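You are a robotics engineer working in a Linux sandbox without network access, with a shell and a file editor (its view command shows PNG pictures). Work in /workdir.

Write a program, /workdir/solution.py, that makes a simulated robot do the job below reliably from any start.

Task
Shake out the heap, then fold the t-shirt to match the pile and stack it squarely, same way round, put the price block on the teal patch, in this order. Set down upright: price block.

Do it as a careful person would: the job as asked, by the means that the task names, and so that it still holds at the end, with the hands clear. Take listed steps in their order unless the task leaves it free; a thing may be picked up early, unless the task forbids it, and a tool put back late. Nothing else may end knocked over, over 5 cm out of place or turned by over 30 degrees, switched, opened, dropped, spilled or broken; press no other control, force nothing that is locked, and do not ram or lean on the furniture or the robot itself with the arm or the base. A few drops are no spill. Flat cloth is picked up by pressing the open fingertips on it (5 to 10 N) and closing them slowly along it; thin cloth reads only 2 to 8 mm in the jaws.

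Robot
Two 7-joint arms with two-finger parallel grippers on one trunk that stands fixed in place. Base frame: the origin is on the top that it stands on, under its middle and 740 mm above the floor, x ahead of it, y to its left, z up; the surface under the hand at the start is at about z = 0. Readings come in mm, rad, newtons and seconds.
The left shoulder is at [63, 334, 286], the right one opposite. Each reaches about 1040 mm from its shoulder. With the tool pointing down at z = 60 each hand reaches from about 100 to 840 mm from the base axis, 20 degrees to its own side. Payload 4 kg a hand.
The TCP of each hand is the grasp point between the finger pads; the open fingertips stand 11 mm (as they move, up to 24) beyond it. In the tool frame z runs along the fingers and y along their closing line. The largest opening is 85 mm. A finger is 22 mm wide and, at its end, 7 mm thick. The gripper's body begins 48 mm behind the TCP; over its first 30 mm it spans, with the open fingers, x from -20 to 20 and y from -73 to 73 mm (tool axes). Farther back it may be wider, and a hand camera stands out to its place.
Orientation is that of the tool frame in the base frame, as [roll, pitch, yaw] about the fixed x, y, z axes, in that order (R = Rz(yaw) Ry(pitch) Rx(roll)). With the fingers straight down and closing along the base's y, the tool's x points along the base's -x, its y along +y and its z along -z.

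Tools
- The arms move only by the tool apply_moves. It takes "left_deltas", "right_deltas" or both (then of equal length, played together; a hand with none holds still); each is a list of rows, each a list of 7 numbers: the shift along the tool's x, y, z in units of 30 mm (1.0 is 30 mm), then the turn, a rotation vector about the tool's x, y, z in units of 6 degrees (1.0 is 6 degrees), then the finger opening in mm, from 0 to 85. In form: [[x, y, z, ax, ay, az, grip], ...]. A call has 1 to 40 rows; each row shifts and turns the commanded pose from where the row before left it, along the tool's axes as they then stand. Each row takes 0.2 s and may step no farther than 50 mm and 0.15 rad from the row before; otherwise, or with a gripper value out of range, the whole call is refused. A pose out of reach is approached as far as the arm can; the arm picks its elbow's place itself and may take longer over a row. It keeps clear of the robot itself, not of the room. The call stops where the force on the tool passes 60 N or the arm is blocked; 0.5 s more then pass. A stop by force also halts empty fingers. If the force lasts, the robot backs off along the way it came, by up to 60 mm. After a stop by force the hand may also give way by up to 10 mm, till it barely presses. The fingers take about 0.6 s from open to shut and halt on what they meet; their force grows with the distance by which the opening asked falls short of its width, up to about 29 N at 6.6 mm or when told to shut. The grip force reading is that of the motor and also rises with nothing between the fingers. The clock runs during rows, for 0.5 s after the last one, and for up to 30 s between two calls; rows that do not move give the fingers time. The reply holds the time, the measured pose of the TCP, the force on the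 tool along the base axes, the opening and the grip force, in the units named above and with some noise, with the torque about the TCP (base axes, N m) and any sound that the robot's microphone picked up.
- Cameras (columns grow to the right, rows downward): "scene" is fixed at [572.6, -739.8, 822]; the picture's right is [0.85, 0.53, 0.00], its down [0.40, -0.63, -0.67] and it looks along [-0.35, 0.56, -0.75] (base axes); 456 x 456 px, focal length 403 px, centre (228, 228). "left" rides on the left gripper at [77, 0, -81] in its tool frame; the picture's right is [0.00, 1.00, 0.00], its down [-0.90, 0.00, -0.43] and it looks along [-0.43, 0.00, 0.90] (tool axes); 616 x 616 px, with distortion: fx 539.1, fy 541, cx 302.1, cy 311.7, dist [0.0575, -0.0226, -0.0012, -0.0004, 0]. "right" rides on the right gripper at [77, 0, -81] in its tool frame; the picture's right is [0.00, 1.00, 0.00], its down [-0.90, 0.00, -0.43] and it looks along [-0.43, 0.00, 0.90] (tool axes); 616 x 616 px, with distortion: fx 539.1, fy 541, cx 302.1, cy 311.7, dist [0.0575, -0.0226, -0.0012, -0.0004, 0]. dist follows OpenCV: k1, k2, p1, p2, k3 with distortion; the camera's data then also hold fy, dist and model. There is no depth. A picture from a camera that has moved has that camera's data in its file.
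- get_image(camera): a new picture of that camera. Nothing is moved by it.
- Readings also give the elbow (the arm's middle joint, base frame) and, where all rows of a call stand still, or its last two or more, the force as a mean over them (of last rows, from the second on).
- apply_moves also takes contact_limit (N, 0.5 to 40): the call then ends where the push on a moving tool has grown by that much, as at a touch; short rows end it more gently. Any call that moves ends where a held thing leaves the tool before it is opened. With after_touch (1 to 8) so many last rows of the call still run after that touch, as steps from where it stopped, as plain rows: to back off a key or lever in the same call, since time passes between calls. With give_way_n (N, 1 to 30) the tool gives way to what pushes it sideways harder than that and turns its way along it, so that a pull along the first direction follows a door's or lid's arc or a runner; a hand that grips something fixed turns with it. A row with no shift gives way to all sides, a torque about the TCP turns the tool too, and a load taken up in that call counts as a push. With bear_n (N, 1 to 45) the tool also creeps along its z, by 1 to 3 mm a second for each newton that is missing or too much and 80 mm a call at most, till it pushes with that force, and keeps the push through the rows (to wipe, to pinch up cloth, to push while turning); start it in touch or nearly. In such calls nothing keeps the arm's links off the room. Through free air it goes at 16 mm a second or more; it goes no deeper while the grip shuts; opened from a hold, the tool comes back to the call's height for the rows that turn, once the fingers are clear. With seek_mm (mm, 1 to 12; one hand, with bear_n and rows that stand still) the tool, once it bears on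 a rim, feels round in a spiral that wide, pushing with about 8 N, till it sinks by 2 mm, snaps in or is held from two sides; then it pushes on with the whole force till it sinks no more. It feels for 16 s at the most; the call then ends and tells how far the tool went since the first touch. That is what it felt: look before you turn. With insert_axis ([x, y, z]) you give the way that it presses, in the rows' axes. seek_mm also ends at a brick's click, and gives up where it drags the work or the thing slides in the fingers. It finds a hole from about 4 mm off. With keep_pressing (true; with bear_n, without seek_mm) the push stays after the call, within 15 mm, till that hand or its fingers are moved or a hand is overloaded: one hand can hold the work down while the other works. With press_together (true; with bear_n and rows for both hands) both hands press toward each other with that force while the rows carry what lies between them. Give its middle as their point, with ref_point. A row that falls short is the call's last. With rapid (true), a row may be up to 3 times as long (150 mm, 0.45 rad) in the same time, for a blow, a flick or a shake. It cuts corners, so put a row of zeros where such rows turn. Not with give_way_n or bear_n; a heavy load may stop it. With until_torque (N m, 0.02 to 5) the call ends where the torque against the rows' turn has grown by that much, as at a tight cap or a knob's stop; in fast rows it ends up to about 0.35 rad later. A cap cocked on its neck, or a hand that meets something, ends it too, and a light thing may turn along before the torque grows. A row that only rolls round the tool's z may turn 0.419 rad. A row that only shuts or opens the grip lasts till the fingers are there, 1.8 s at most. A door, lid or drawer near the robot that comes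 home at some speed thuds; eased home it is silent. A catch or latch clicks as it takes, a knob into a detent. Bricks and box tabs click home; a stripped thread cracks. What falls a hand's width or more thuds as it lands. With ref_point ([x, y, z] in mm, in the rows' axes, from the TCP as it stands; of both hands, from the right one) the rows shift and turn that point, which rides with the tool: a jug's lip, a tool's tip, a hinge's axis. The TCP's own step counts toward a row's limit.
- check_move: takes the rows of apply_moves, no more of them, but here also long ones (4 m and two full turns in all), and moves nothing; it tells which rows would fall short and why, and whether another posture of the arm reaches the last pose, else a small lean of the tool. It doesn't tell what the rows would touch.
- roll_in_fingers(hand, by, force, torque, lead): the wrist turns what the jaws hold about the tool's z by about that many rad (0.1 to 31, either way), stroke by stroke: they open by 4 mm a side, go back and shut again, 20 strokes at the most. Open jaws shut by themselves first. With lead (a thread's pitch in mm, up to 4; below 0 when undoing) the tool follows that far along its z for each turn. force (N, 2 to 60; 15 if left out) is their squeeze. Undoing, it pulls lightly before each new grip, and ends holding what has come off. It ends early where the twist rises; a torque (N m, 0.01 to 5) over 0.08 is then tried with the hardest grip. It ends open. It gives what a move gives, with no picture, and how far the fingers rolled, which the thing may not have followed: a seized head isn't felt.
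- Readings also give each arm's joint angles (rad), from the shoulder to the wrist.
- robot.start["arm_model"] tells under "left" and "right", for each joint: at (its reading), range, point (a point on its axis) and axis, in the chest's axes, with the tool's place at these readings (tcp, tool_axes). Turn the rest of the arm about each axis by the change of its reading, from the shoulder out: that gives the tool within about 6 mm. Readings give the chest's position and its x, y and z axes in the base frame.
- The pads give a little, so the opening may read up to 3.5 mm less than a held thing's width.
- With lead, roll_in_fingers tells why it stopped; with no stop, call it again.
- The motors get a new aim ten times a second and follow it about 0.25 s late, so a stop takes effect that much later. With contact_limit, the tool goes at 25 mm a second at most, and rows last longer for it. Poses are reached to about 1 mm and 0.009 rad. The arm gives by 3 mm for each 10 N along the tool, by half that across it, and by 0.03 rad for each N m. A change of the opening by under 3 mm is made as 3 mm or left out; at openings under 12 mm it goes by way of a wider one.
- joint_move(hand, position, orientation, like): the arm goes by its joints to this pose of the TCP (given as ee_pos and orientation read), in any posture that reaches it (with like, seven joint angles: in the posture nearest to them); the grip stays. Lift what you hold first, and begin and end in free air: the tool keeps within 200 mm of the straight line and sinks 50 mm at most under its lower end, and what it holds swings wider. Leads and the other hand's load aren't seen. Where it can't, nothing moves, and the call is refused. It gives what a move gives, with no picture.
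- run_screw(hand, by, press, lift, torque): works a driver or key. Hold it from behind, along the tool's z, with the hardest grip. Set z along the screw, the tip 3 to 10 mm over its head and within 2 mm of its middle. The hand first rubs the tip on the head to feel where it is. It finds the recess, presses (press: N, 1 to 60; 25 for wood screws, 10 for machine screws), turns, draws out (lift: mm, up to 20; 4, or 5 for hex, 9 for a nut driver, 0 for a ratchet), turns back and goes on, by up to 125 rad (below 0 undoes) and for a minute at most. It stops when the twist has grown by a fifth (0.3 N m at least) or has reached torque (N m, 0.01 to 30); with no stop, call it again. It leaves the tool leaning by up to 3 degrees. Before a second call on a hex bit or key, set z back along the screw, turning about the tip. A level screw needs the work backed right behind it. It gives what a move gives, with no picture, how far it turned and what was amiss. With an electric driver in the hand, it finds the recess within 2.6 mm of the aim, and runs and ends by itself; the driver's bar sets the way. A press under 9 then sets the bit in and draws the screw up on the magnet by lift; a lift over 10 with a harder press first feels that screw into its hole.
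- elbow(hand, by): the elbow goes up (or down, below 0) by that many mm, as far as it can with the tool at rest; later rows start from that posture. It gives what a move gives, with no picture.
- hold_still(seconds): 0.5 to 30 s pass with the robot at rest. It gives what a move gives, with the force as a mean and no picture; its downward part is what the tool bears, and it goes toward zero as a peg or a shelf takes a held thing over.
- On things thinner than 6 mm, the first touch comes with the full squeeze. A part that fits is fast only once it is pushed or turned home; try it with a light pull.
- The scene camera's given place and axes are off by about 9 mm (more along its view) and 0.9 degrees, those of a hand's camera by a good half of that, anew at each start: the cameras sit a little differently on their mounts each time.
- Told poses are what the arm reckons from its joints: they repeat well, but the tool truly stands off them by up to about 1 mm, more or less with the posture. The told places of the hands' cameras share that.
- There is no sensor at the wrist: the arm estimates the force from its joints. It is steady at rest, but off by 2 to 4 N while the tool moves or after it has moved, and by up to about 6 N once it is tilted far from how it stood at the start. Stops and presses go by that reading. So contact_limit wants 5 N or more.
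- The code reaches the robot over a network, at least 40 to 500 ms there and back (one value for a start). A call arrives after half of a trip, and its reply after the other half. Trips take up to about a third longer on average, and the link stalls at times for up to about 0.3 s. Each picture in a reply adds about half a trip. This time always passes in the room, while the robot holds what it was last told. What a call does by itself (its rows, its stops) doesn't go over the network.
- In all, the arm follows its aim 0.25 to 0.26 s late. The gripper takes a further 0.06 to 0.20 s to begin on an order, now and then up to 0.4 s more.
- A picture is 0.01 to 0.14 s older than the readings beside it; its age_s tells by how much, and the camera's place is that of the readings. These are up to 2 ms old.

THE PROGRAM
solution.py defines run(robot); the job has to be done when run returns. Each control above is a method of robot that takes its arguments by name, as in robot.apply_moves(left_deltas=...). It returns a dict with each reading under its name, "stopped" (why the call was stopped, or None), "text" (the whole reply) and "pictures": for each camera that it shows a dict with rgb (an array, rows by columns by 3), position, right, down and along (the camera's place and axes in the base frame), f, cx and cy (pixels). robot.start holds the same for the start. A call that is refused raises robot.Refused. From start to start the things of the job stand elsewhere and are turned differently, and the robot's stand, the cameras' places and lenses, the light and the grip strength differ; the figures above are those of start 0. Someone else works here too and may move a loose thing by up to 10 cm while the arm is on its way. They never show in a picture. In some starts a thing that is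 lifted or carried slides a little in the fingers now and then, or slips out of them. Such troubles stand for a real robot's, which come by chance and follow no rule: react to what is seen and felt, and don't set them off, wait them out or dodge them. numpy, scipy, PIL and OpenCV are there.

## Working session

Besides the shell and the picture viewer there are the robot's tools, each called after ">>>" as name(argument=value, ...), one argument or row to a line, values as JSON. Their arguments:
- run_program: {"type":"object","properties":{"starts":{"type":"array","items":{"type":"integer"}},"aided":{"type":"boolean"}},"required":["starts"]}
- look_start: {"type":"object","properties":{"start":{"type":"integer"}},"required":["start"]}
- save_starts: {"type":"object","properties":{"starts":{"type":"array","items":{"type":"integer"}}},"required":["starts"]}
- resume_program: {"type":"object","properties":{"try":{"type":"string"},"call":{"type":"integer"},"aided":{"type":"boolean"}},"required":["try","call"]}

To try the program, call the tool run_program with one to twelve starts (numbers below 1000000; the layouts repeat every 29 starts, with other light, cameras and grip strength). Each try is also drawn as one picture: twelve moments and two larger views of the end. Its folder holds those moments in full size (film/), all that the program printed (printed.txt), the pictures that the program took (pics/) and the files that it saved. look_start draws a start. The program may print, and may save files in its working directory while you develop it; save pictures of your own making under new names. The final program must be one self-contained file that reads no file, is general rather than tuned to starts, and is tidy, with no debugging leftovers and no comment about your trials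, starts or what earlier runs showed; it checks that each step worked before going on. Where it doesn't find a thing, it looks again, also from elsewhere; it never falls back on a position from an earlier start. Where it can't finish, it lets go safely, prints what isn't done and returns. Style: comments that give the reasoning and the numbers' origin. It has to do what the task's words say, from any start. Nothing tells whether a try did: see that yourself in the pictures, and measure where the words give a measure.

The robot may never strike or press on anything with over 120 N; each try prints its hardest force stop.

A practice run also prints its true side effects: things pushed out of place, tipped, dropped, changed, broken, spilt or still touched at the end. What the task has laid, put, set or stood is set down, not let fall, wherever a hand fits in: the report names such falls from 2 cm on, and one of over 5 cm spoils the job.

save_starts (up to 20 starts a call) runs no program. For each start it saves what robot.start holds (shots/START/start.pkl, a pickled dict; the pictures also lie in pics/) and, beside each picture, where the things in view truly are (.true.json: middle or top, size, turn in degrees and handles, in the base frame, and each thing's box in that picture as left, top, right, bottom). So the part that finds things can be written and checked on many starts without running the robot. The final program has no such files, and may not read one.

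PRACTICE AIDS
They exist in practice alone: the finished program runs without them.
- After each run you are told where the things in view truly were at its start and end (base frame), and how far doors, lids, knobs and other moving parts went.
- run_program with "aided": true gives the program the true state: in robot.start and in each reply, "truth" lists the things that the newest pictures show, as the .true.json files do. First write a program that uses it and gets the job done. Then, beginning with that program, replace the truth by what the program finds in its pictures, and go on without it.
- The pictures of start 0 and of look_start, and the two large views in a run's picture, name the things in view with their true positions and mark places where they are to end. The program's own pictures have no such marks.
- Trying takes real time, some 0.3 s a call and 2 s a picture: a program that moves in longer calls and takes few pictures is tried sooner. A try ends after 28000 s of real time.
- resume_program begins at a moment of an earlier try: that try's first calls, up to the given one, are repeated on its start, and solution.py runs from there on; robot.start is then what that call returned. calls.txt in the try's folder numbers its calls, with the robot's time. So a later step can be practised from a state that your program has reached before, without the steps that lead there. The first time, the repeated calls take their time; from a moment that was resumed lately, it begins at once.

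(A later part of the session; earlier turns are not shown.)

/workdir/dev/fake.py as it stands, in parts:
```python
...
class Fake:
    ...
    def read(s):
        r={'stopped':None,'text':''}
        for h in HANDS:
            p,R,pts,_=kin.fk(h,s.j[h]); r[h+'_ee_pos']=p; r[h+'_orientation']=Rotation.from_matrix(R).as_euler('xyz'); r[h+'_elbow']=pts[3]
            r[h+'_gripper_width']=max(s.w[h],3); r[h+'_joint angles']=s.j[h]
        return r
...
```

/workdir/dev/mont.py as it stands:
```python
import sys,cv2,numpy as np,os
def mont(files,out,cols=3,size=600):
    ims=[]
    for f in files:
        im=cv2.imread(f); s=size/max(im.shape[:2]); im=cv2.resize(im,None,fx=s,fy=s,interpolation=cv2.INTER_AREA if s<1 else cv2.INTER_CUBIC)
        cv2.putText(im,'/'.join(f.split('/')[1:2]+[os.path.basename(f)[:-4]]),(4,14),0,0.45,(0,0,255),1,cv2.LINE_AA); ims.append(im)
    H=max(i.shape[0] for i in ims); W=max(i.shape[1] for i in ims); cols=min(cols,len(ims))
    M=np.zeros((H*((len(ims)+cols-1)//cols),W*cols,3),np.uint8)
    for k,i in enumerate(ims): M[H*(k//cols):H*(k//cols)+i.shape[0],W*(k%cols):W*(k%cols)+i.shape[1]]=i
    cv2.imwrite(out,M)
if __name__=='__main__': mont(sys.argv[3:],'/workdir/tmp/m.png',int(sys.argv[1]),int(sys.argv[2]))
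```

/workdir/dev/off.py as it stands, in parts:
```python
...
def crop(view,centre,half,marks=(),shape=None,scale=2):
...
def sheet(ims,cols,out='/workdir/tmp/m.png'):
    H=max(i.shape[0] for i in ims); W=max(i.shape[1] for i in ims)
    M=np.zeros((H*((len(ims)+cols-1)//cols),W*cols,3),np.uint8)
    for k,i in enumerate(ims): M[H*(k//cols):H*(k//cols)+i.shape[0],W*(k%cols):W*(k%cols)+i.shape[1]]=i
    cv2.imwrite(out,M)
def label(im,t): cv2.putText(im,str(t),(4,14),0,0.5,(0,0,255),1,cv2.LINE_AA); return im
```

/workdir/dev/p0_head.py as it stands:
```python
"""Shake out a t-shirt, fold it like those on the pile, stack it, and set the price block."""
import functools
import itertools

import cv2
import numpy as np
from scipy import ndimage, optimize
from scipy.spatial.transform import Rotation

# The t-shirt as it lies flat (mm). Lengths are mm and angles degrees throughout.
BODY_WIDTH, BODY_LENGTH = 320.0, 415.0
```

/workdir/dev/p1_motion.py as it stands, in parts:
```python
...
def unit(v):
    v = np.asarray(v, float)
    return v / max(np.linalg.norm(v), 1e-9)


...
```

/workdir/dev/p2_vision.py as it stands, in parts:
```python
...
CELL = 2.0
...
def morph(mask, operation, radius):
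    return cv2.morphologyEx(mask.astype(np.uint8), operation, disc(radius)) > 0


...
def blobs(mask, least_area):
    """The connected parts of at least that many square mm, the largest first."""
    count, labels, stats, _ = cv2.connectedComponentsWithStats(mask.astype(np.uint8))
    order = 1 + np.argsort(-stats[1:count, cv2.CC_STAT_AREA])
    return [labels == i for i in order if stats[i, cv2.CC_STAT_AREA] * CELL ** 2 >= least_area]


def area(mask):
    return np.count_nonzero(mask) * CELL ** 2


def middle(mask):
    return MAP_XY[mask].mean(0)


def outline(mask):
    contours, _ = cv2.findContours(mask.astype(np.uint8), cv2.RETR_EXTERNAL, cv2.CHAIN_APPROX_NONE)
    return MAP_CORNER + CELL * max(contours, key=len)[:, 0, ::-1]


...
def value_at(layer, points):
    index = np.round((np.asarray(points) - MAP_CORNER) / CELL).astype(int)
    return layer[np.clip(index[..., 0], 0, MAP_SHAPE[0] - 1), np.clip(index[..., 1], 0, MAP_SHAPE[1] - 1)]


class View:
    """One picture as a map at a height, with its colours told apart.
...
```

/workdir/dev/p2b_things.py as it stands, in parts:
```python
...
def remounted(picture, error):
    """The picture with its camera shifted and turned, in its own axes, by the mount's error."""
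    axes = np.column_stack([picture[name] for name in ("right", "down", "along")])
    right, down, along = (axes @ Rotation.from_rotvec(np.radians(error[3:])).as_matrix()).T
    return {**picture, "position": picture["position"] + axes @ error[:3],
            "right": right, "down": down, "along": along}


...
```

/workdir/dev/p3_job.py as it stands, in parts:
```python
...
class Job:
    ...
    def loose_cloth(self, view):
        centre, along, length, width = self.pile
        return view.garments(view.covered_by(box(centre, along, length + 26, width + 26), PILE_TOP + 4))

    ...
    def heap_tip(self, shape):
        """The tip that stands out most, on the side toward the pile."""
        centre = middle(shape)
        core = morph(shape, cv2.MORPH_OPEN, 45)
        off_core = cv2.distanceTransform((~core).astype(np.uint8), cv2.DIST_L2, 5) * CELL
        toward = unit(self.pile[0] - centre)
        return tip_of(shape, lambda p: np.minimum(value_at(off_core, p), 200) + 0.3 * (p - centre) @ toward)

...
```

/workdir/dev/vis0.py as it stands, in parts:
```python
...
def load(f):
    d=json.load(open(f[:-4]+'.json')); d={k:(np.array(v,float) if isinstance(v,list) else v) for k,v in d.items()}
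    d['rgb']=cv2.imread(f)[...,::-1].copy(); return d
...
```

View /workdir/tmp/m.png

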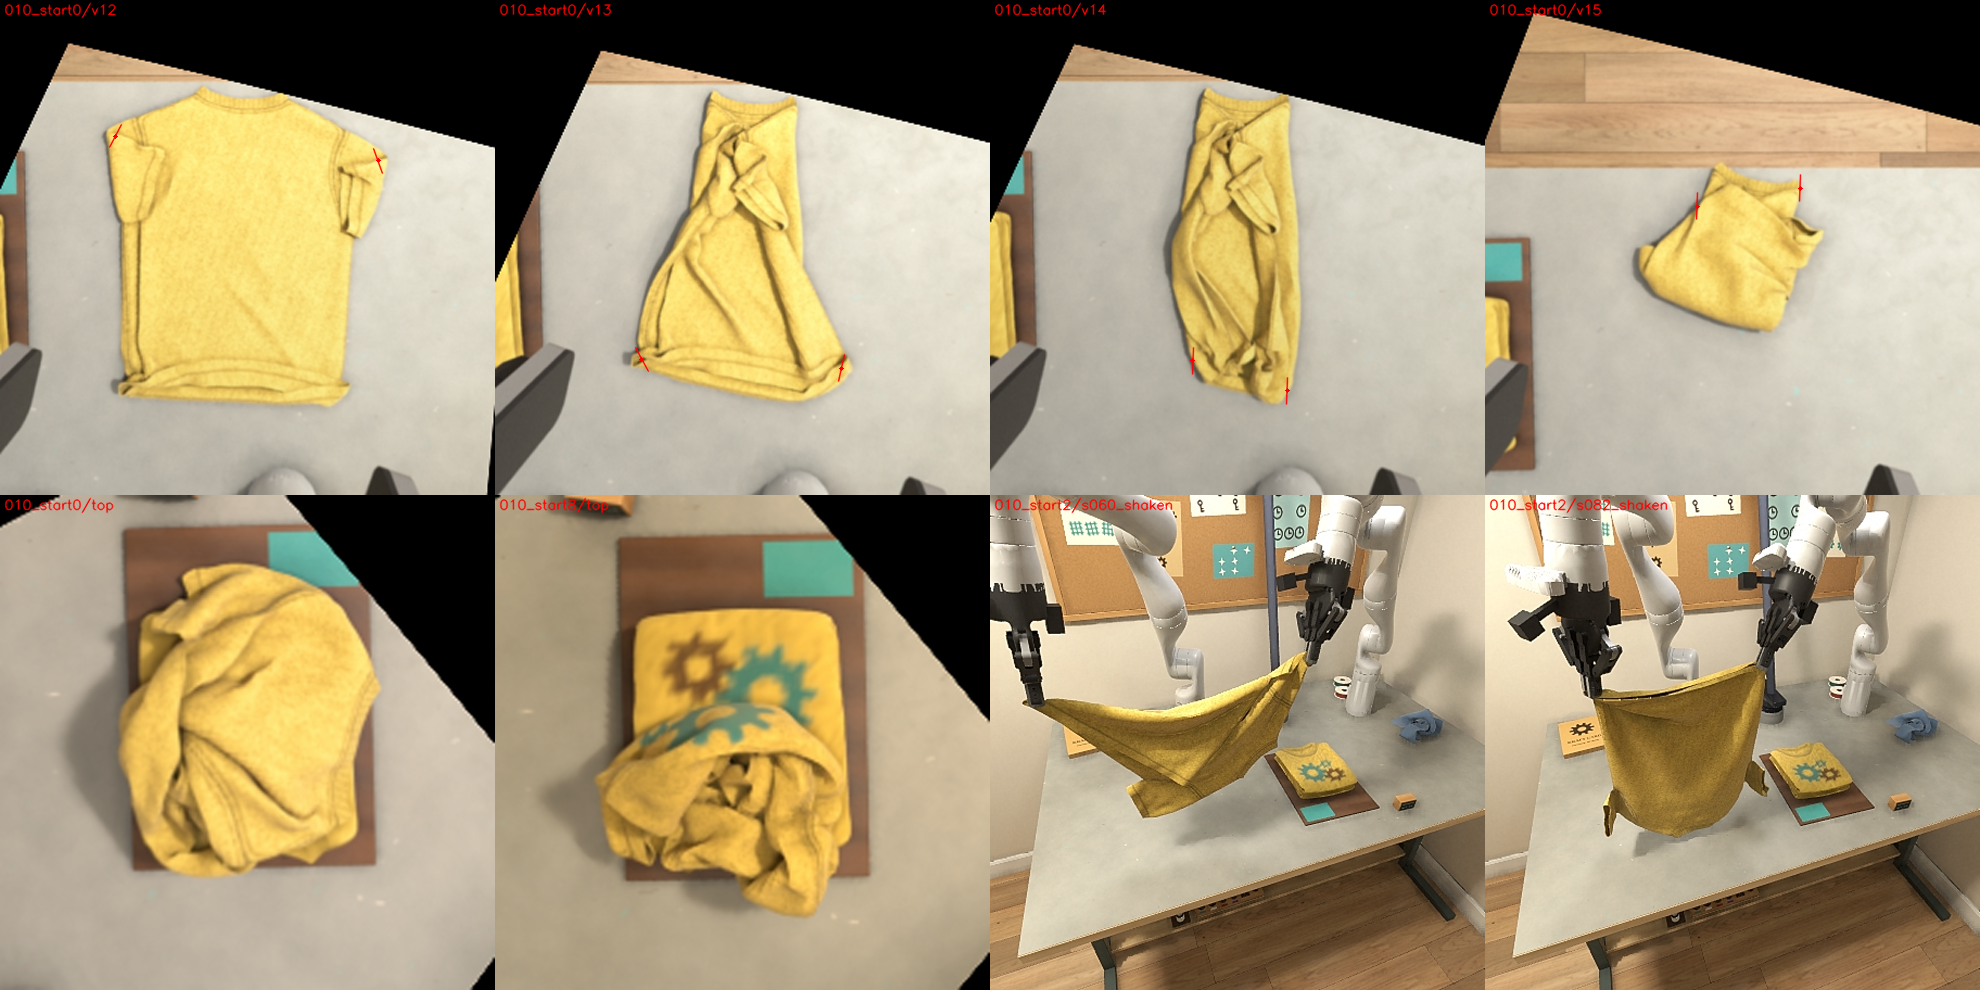

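```bash
cd /workdir; cp solution.py /tmp/sol010.py; cat > solution.py <<'E'
import time
def run(robot):
    print('begin', time.strftime('%H:%M:%S'), sorted(robot.start.keys())[:6], list(robot.start.get('pictures',{})))
    robot.hold_still(seconds=5)
    print('end', time.strftime('%H:%M:%S'))
E
which gcc cc g++ clang tcc; nproc
```

```text
2which: no gcc in (/usr/local/sbin:/usr/local/bin:/usr/sbin:/usr/bin:/sbin:/bin)
which: no cc in (/usr/local/sbin:/usr/local/bin:/usr/sbin:/usr/bin:/sbin:/bin)
which: no g++ in (/usr/local/sbin:/usr/local/bin:/usr/sbin:/usr/bin:/sbin:/bin)
which: no clang in (/usr/local/sbin:/usr/local/bin:/usr/sbin:/usr/bin:/sbin:/bin)
which: no tcc in (/usr/local/sbin:/usr/local/bin:/usr/sbin:/usr/bin:/sbin:/bin)
```

>>> resume_program(
  try="010_start2",
  call=20,
  aided=true,
)

```text
start 2: the program ran to its end; ended at 42 s after 1 calls; force stops 0; side effects: none; picture: runs/011_start2/film.png
truly, at the start (base frame, mm): rumpled yellow t-shirt middle [233.0, -649.0, 28.0], its own corners (two of the hem, then the upper outer ends) [[298.0, -661.0, 2.0], [261.0, -577.0, 2.0], [228.0, -553.0, 1.0], [285.0, -727.0, 1.0]], the middle of its top edge [132.0, -639.0, 2.0], 20% lying open; price block middle [545.0, 137.0, 17.0], turned 86.0 degrees; teal patch top [490.0, -97.0, 6.0], turned 87.0 degrees; folded yellow t-shirt middle [342.0, -28.0, 37.0], turned 88.0 degrees; folded yellow t-shirt middle [335.0, -27.0, 16.0], turned 87.0 degrees; shirt board middle [370.0, -31.0, 3.0], turned 87.0 degrees
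truly, at the end (base frame, mm): rumpled yellow t-shirt middle [233.0, -649.0, 28.0], its own corners (two of the hem, then the upper outer ends) [[298.0, -661.0, 2.0], [261.0, -577.0, 2.0], [228.0, -553.0, 1.0], [285.0, -727.0, 1.0]], the middle of its top edge [132.0, -639.0, 2.0], 20% lying open; price block middle [545.0, 137.0, 17.0], turned 86.0 degrees; teal patch top [490.0, -97.0, 6.0], turned 87.0 degrees; folded yellow t-shirt middle [342.0, -28.0, 37.0], turned 88.0 degrees; folded yellow t-shirt middle [335.0, -27.0, 16.0], turned 87.0 degrees; shirt board middle [370.0, -31.0, 3.0], turned 87.0 degrees
begin 10:36:16 ['arm_model', 'chest axes', 'chest position', "left joints allow a turn about the tool's z of", 'left_ee_pos', 'left_elbow'] []
end 10:36:24
```

>>> resume_program(
  try="010_start12",
  call=20,
  aided=true,
)

```text
start 12: the program ran to its end; ended at 45 s after 1 calls; force stops 0; side effects: none; picture: runs/012_start12/film.png
truly, at the start (base frame, mm): rumpled yellow t-shirt middle [244.0, -718.0, 28.0], its own corners (two of the hem, then the upper outer ends) [[304.0, -744.0, 2.0], [287.0, -654.0, 2.0], [261.0, -623.0, 1.0], [277.0, -806.0, 1.0]], the middle of its top edge [148.0, -685.0, 2.0], 20% lying open; price block middle [568.0, 10.0, 17.0], turned 90.0 degrees; teal patch top [485.0, -139.0, 6.0], turned 83.0 degrees; folded yellow t-shirt middle [343.0, -59.0, 37.0], turned 83.0 degrees; folded yellow t-shirt middle [336.0, -53.0, 16.0], turned 82.0 degrees; shirt board middle [371.0, -64.0, 3.0], turned 83.0 degrees
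truly, at the end (base frame, mm): rumpled yellow t-shirt middle [244.0, -718.0, 28.0], its own corners (two of the hem, then the upper outer ends) [[304.0, -744.0, 2.0], [287.0, -654.0, 2.0], [261.0, -623.0, 1.0], [277.0, -806.0, 1.0]], the middle of its top edge [148.0, -685.0, 2.0], 20% lying open; price block middle [568.0, 10.0, 17.0], turned 90.0 degrees; teal patch top [485.0, -139.0, 6.0], turned 83.0 degrees; folded yellow t-shirt middle [343.0, -59.0, 37.0], turned 83.0 degrees; folded yellow t-shirt middle [336.0, -53.0, 16.0], turned 82.0 degrees; shirt board middle [371.0, -64.0, 3.0], turned 83.0 degrees
begin 10:38:20 ['arm_model', 'chest axes', 'chest position', "left joints allow a turn about the tool's z of", 'left_ee_pos', 'left_elbow'] []
end 10:38:25
```

```bash
cd /workdir; cp /tmp/sol010.py solution.py; python3 dev/mont.py 6 330 runs/010_start21/v0{2,3,4,5}.png runs/010_start21/s0[45]*.png  runs/010_start5/v0{2,3,4,5,6,7}.png runs/010_start7/v{10,11,12,13,18,19}.png runs/010_start21/v{07,08,09,12,15,16}.png; for s in 21 5; do grep -E "==|\[\[|bear" runs/010_start$s/log.txt | sed -n '/v02/,/v06/p' | cut -c1-190 | uniq; done
```

```text
   == v02 area 28892 at [90, -585] whole True
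   == pinch {'right': ([129, -501], [143])}
#43 [ 247s t=92.5] call<pinch 5 {'bear_n': 7.0}  R[128, -507, 27, 68, 6, 15] f[4, 0, 8] w=4.4 e629
       [[334, -654, 433], [279, -648, 434], [286, -630, 168], [330, -640, 170]] neck [319, -708, 152] open 0.11 top 569.0
       [[324, -188, 1], [269, -211, 9], [257, -466, 1], [312, -488, 1]] neck [324, -514, 9] open 0.35 top 49.0
   == v03 area 49376 at [317, -323] whole True
   == pinch {'left': ([318, -115], [163]), 'right': ([377, -531], [28])}
#53 [ 572s t=126.8] call<pinch 5 {'bear_n': 7.0}  L[321, -118, 25, 76, 0, -1] f[1, 1, 7] w=4.4 e569 R[379, -530, 29, 124, 0, 0] f[4, 1, 7] w=4.1 e622
       [[418, -98, 363], [369, -135, 350], [344, -486, 317], [437, -347, 133]] neck [409, -512, 335] open 0.21 top 475.0
       [[224, -78, 2], [224, -137, 2], [268, -499, 2], [454, -349, 7]] neck [248, -513, 2] open 0.63 top 30.0
   == v04 area 94716 at [283, -309] whole True
   == pinch {'left': ([442, -342], [97]), 'right': ([152, -521], [-35])}
#62 [ 952s t=166.1] call<pinch 5 {'bear_n': 7.0}  L[438, -343, 27, 140, 9, -8] f[-4, -2, 7] w=4.4 e403 R[153, -524, 26, 92, 0, 8] f[4, 1, 7] w=3.7 e641
       [[433, -195, 107], [390, -463, 63], [399, -448, 323], [417, -156, 442]] neck [423, -415, 399] open 0.15 top 457.0
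       [[456, -186, 8], [496, -491, 12], [241, -454, 15], [157, -156, 16]] neck [181, -414, 10] open 0.77 top 33.0
   == v05 area 115248 at [304, -355] whole True
   == pinch {'left': ([446, -201], [140]), 'right': ([480, -484], [49])}
#71 [1342s t=203.6] call<pinch 5 {'bear_n': 7.0}  L[448, -204, 26, 60, 0, -1] f[0, -1, 7] w=3.7 e476 R[482, -484, 26, 140, 0, 0] f[3, 3, 7] w=3.1 e598
       [[409, -174, 448], [416, -470, 448], [324, -487, 95], [346, -161, 102]] neck [371, -334, 33] open 0.21 top 449.0
       [[159, -174, 24], [158, -479, 24], [465, -499, 25], [469, -158, 17]] neck [543, -328, -12] open 0.86 top 25.0
   == v06 area 127408 at [343, -327] whole False
   == v02 area 28772 at [187, -529] whole True
   == pinch {'right': ([239, -445], [136])}
#42 [ 257s t=91.4] call<pinch 5 {'bear_n': 7.0}  R[240, -450, 27, 92, -1, 12] f[0, 0, 8] w=2.9 e638
       [[438, -627, 448], [365, -559, 386], [336, -666, 126], [344, -567, 162]] neck [375, -609, 119] open 0.11 top 549.0
       [[423, -105, 2], [344, -175, 2], [315, -449, 1], [348, -384, 1]] neck [377, -440, 2] open 0.37 top 42.0
   == v03 area 53604 at [382, -268] whole True
   == pinch {'left': ([383, -61], [176]), 'right': ([424, -476], [30])}
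#52 [ 570s t=123.7] call<pinch 5 {'bear_n': 7.0}  L[383, -62, 24, 92, 0, 0] f[-2, 0, 8] w=4.3 e574 R[425, -476, 28, 124, 0, 0] f[2, 1, 7] w=6.0 e615
       [[536, -43, 397], [465, -85, 320], [456, -437, 317], [441, -286, 185]] neck [482, -431, 399] open 0.22 top 483.0
#57 [ 793s t=139.6] call<release 4 {'bear_n': 5}  L[211, -51, 23, 86, 0, 0] f[1, 0, 5] w=36.4 e611 R[214, -458, 29, 118, -12, 6] f[-1, 2, 5] w=36.0 e636
       [[267, -21, 2], [331, -95, 4], [304, -443, 1], [460, -318, 5]] neck [227, -433, 6] open 0.5 top 42.0
   == v04 area 71996 at [320, -248] whole True
   == pinch {'left': ([205, -55], [-152]), 'right': ([450, -309], [81])}
#63 [ 937s t=159.8] call<pinch 5 {'bear_n': 7.0}  L[204, -58, 26, 124, 0, 0] f[-2, -1, 8] w=4.8 e613 R[451, -309, 26, 172, 0, 0] f[0, 1, 7] w=3.6 e619
       [[534, -80, 384], [504, -58, 293], [451, -182, 45], [509, -435, 436]] neck [464, -383, 198] open 0.19 top 463.0
#68 [1224s t=176.6] call<release 4 {'bear_n': 5}  L[209, -82, 24, 80, 0, 0] f[0, 2, 5] w=36.8 e603 R[213, -426, 26, 128, -12, 12] f[1, 0, 3] w=36.4 e634
       [[290, -93, 23], [319, -33, 2], [591, -193, 4], [216, -435, 3]] neck [425, -390, 2] open 0.71 top 36.0
   == v05 area 106244 at [386, -237] whole True
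   == pinch {'left': ([576, -192], [104]), 'right': ([208, -426], [-15])}
#74 [1419s t=202.6] call<pinch 5 {'bear_n': 7.0}  L[575, -193, 27, 188, 8, 1] f[-1, 0, 6] w=4.0 e404 R[211, -431, 26, 116, -7, 14] f[0, 1, 7] w=4.0 e634
       [[548, -408, 110], [557, -114, 118], [510, -29, 440], [513, -467, 439]] neck [548, -254, 326] open 0.23 top 454.0
#79 [1662s t=219.6] call<release 4 {'bear_n': 5}  L[208, -40, 27, 246, 0, 0] f[-1, 0, 3] w=36.0 e605 R[213, -465, 30, 174, -12, 0] f[0, 0, 3] w=35.5 e640
       [[507, -423, 2], [507, -109, 9], [209, -25, 15], [211, -471, 16]] neck [315, -257, 6] open 0.67 top 32.0
   == v06 area 98900 at [351, -251] whole True
```

View /workdir/tmp/m.png

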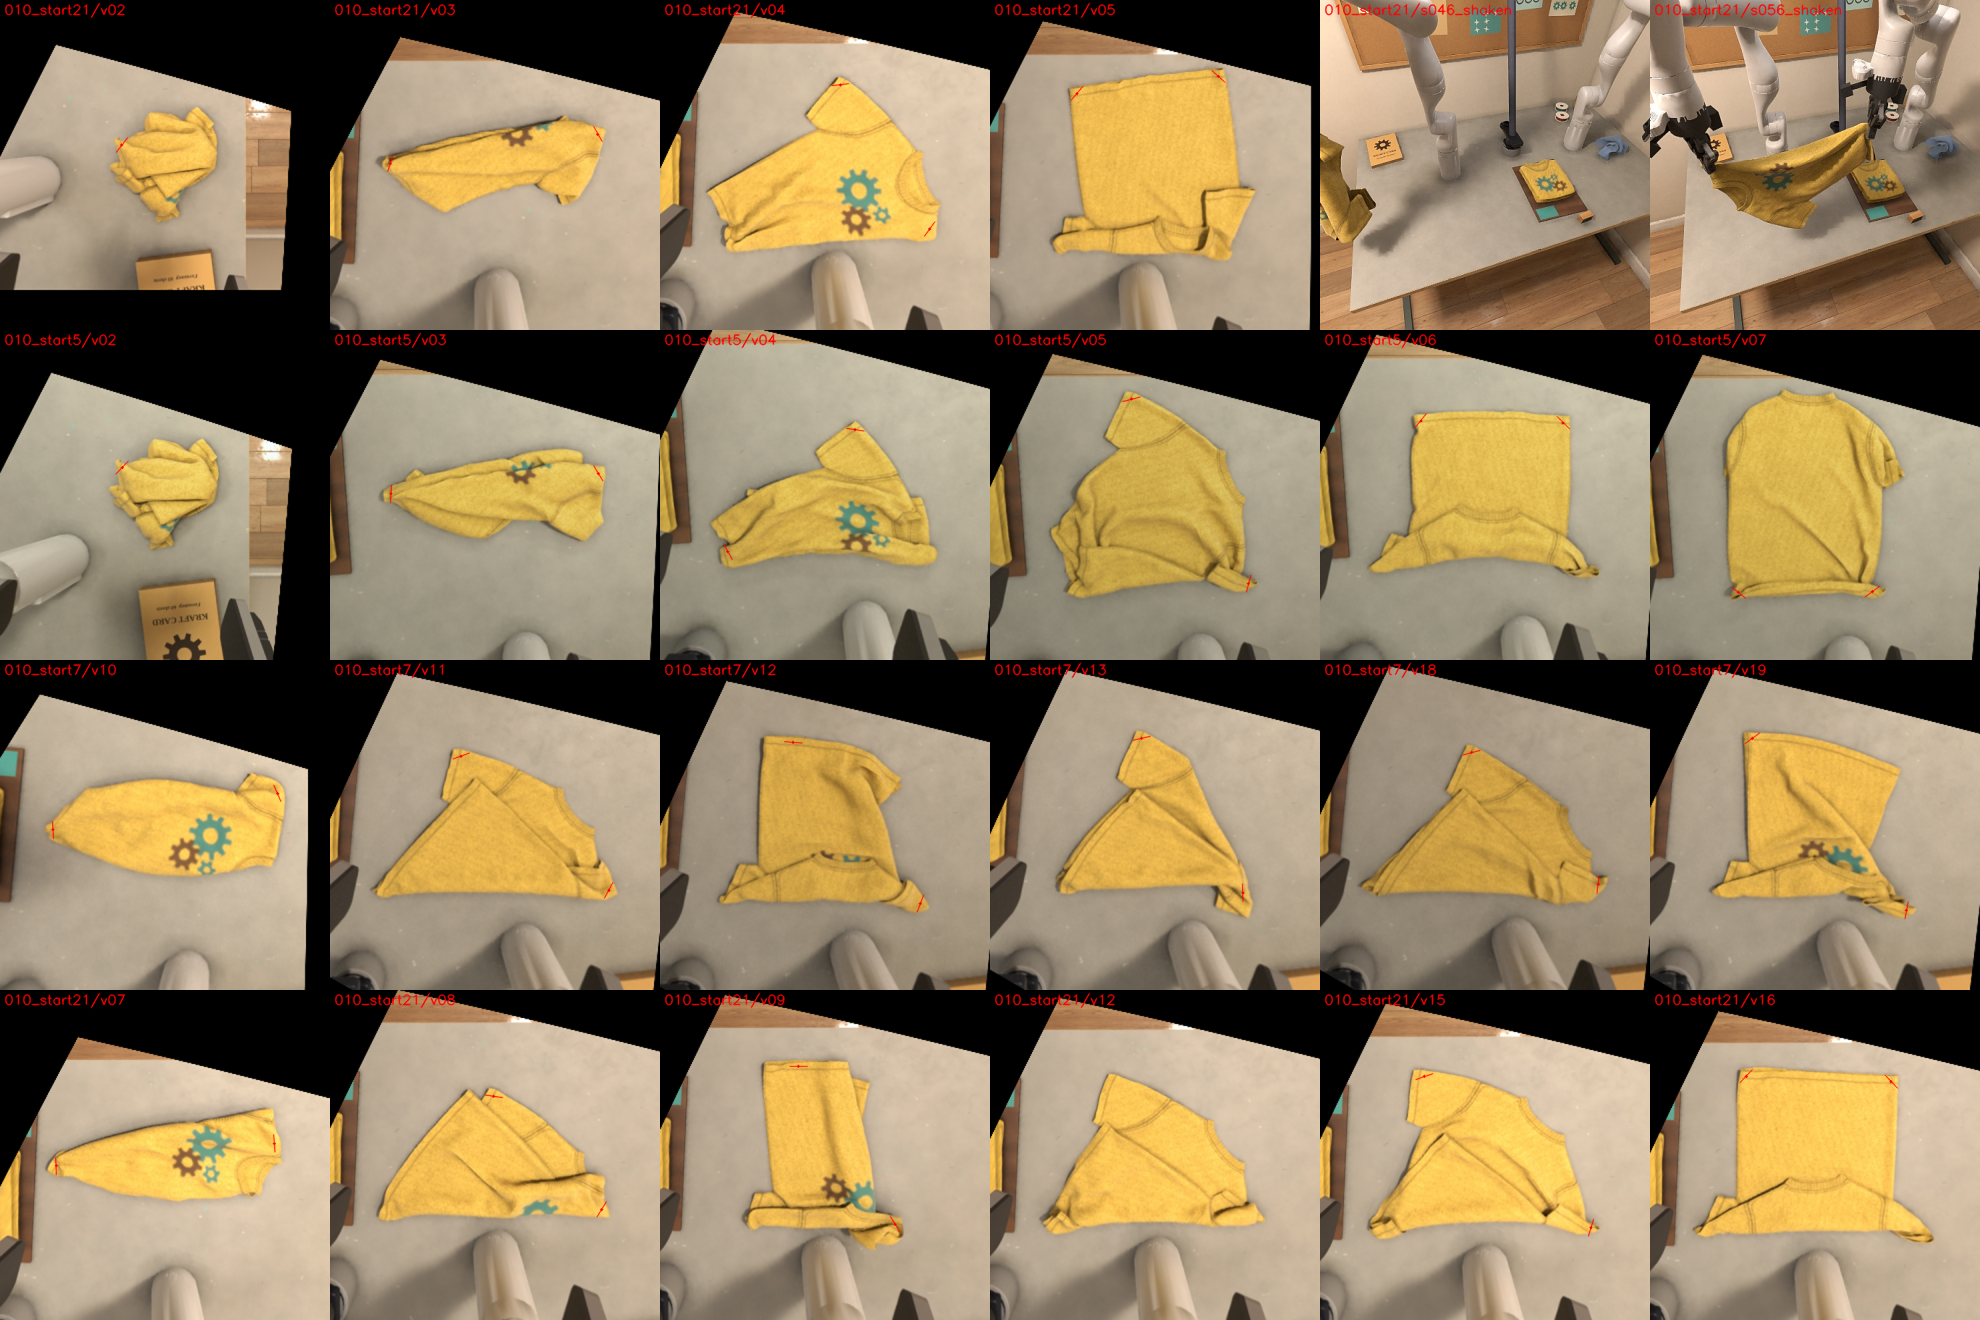

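```bash
cd /workdir; cat dev/vis0.py | head -30; ls runs/010_start21/pics | head -30 | tr '\n' ' '; cat > /tmp/t5.py <<'E'
exec(open('/workdir/dev/off.py').read())
import pickle,re
ims=[]
for s in (0,2,3,4,5,7,8,11,1,12,21,24):
    d=f'/workdir/runs/010_start{s}/'; st=pickle.load(open(d+'state.pkl','rb'))
    job=Job.__new__(Job); job.__dict__.update(st)
    fs=sorted(glob.glob(d+'pics/*right.png'))
    T=json.load(open(f'/workdir/shots/{s}/pics/000_scene.true.json'))['things'][0]; tip=np.array(T['own_corners'][2][:2])
    p2,g,_=pickle.load(open(d+'v02.pkl','rb')); v2=View(p2,g); s2=job.loose_cloth(v2)[0]
    out=[]
    for f in fs[5:12]:
        p=remounted(load(f),st['mount']['right']); v=View(p,g); sh=job.loose_cloth(v)
        if not sh or area(sh[0]&s2)<0.6*area(s2): continue
        both=blobs(s2&(sh[0]|~v.seen),1000)[0]
        out.append((f[-13:-10],np.round(p['position'][:2]-T['centre'][:2]).astype(int).tolist(),int(np.linalg.norm(job.heap_tip(both)[0]-tip))))
    print(s,int(np.linalg.norm(job.heap_tip(s2)[0]-tip)),np.round(p2['position']-T['centre']),out)
E
python3 /tmp/t5.py
```

```text
import numpy as np, cv2
def project(pic,P):
    P=np.asarray(P,float)-pic['position']
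    z=P@pic['along']; zz=np.maximum(z,1e-3); x=P@pic['right']/zz; y=P@pic['down']/zz
    if 'dist' in pic:
        k1,k2,p1,p2,_=pic['dist']; r2=np.minimum(x*x+y*y,1.2); d=1+k1*r2+k2*r2*r2
        x,y=x*d+2*p1*x*y+p2*(r2+2*x*x),y*d+p1*(r2+2*y*y)+2*p2*x*y
    return np.stack([pic['cx']+pic['f']*x,pic['cy']+pic.get('fy',pic['f'])*y],-1)
def ortho(pic,x0,x1,y0,y1,s,z=0):
    X,Y=np.meshgrid(np.arange(x0,x1,s),np.arange(y0,y1,s),indexing='ij')
    uv=project(pic,np.stack([X,Y,np.full_like(X,z,dtype=float)],-1)).astype(np.float32)
    return cv2.remap(pic['rgb'],uv[...,0],uv[...,1],cv2.INTER_LINEAR)
import json,glob
def load(f):
    d=json.load(open(f[:-4]+'.json')); d={k:(np.array(v,float) if isinstance(v,list) else v) for k,v in d.items()}
    d['rgb']=cv2.imread(f)[...,::-1].copy(); return d
def grid(im,x0,y0,s,step=50):
    im=im.copy()
    for y in range(int(np.ceil(y0/step)*step),int(y0+im.shape[1]*s),step):
        im[::6,int((y-y0)/s)]=(0,0,255); cv2.putText(im,str(y),(int((y-y0)/s)+1,10),0,0.33,(0,0,255))
    for x in range(int(np.ceil(x0/step)*step),int(x0+im.shape[0]*s),step):
        im[int((x-x0)/s),::6]=(0,0,255); cv2.putText(im,str(x),(0,int((x-x0)/s)-1),0,0.33,(0,0,255))
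    return im
000_left.json 000_left.png 000_right.json 000_right.png 000_scene.json 000_scene.png 003_left.json 003_left.png 007_left.json 007_left.png 009_left.json 009_left.png 012_left.json 012_left.png 014_left.json 014_left.png 017_left.json 017_left.png 019_left.json 019_left.png 022_left.json 022_left.png 024_left.json 024_left.png 027_right.json 027_right.png 029_right.json 029_right.png 032_right.json 032_right.png 0 5 [  43. -118.  449.] [('046', [263, 140], 2), ('048', [56, -128], 4), ('051', [43, -118], 5)]
2 4 [-12. -76. 454.] [('050', [182, 17], 3), ('052', [-3, -75], 4), ('054', [-12, -76], 4)]
3 3 [ 15. -81. 445.] [('046', [199, 14], 3), ('048', [27, -74], 2), ('051', [15, -81], 3)]
4 5 [ 23. -55. 457.] [('045', [145, 47], 124), ('048', [3, -46], 3), ('050', [23, -55], 5)]
5 46 [  17. -150.  433.] [('045', [315, 76], 1), ('047', [27, -160], 45), ('050', [17, -150], 46)]
7 43 [  67. -140.  421.] [('044', [246, 6], 3), ('047', [89, -150], 6), ('049', [67, -140], 43)]
8 2 [ -7. -83. 460.] [('045', [204, 37], 123), ('047', [-6, -74], 124), ('049', [-7, -83], 2)]
11 8 [  43. -124.  436.] [('046', [219, 45], 3), ('048', [56, -125], 6), ('051', [43, -124], 8)]
1 4 [  22. -112.  454.] [('045', [183, -60], 3), ('047', [30, -102], 3), ('050', [22, -112], 4)]
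12 2 [ -7. -34. 456.] [('051', [121, 52], 1), ('053', [-2, -13], 1), ('056', [-7, -34], 2)]
21 45 [  51. -126.  439.] [('045', [298, -30], 4), ('047', [172, -98], 3), ('050', [51, -126], 45)]
24 7 [188. -93. 402.] [('046', [257, 156], 0), ('048', [197, -99], 5), ('051', [188, -93], 7)]<string>:343: RuntimeWarning: overflow encountered in multiply
```

```bash
cd /workdir; cat > /tmp/t5.py <<'E'
exec(open('/workdir/dev/off.py').read())
import pickle,re,warnings; warnings.simplefilter('ignore')
ims=[]
for s in (0,2,3,4,5,7,8,11,1,12,21,24):
    d=f'/workdir/runs/010_start{s}/'; st=pickle.load(open(d+'state.pkl','rb'))
    job=Job.__new__(Job); job.__dict__.update(st)
    fs=sorted(glob.glob(d+'pics/*right.png'))
    T=json.load(open(f'/workdir/shots/{s}/pics/000_scene.true.json'))['things'][0]; tip=np.array(T['own_corners'][2][:2])
    p2,g,_=pickle.load(open(d+'v02.pkl','rb')); v2=View(p2,g); s2=job.loose_cloth(v2)[0]
    for f in fs[5:12]:
        p=remounted(load(f),st['mount']['right']); v=View(p,g); sh=job.loose_cloth(v)
        if not sh or area(sh[0]&s2)<0.6*area(s2): continue
        both=blobs(s2&(sh[0]|~v.seen),1000)[0]; break
    out=[]
    for shape in (s2,both):
        centre=middle(shape); core = morph(shape, cv2.MORPH_OPEN, 45)
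        off_core = cv2.distanceTransform((~core).astype(np.uint8), cv2.DIST_L2, 5) * CELL
        toward = unit(job.pile[0] - centre); P=outline(shape); near=np.linalg.norm(P-tip,axis=1)<30
        for w in (.3,.5,.8):
            sc=value_at(off_core,P)+w*(P-centre)@toward; far=np.linalg.norm(P-tip,axis=1)>40
            out.append(int(sc[near].max()-sc[far].max()))
    print(s,out); ims.append(label(crop(v2,T['centre'][:2],160,[(tip,(0,0,255))],both,2),s))
sheet(ims,6)
E
python3 /tmp/t5.py
```

```text
0 [2, 3, 4, 7, 23, 29]
2 [1, 3, 5, 8, 22, 28]
3 [6, 14, 21, 2, 15, 35]
4 [4, 16, 27, 0, 11, 28]
5 [-6, -5, -5, 7, 22, 27]
7 [0, 0, 0, 16, 19, 23]
8 [1, 13, 25, -1, 10, 28]
11 [4, 8, 13, 3, 17, 36]
1 [6, 14, 21, 0, 12, 32]
12 [3, 16, 24, 1, 15, 35]
21 [-4, -5, -6, 14, 16, 19]
24 [11, 14, 17, 20, 24, 29]
```

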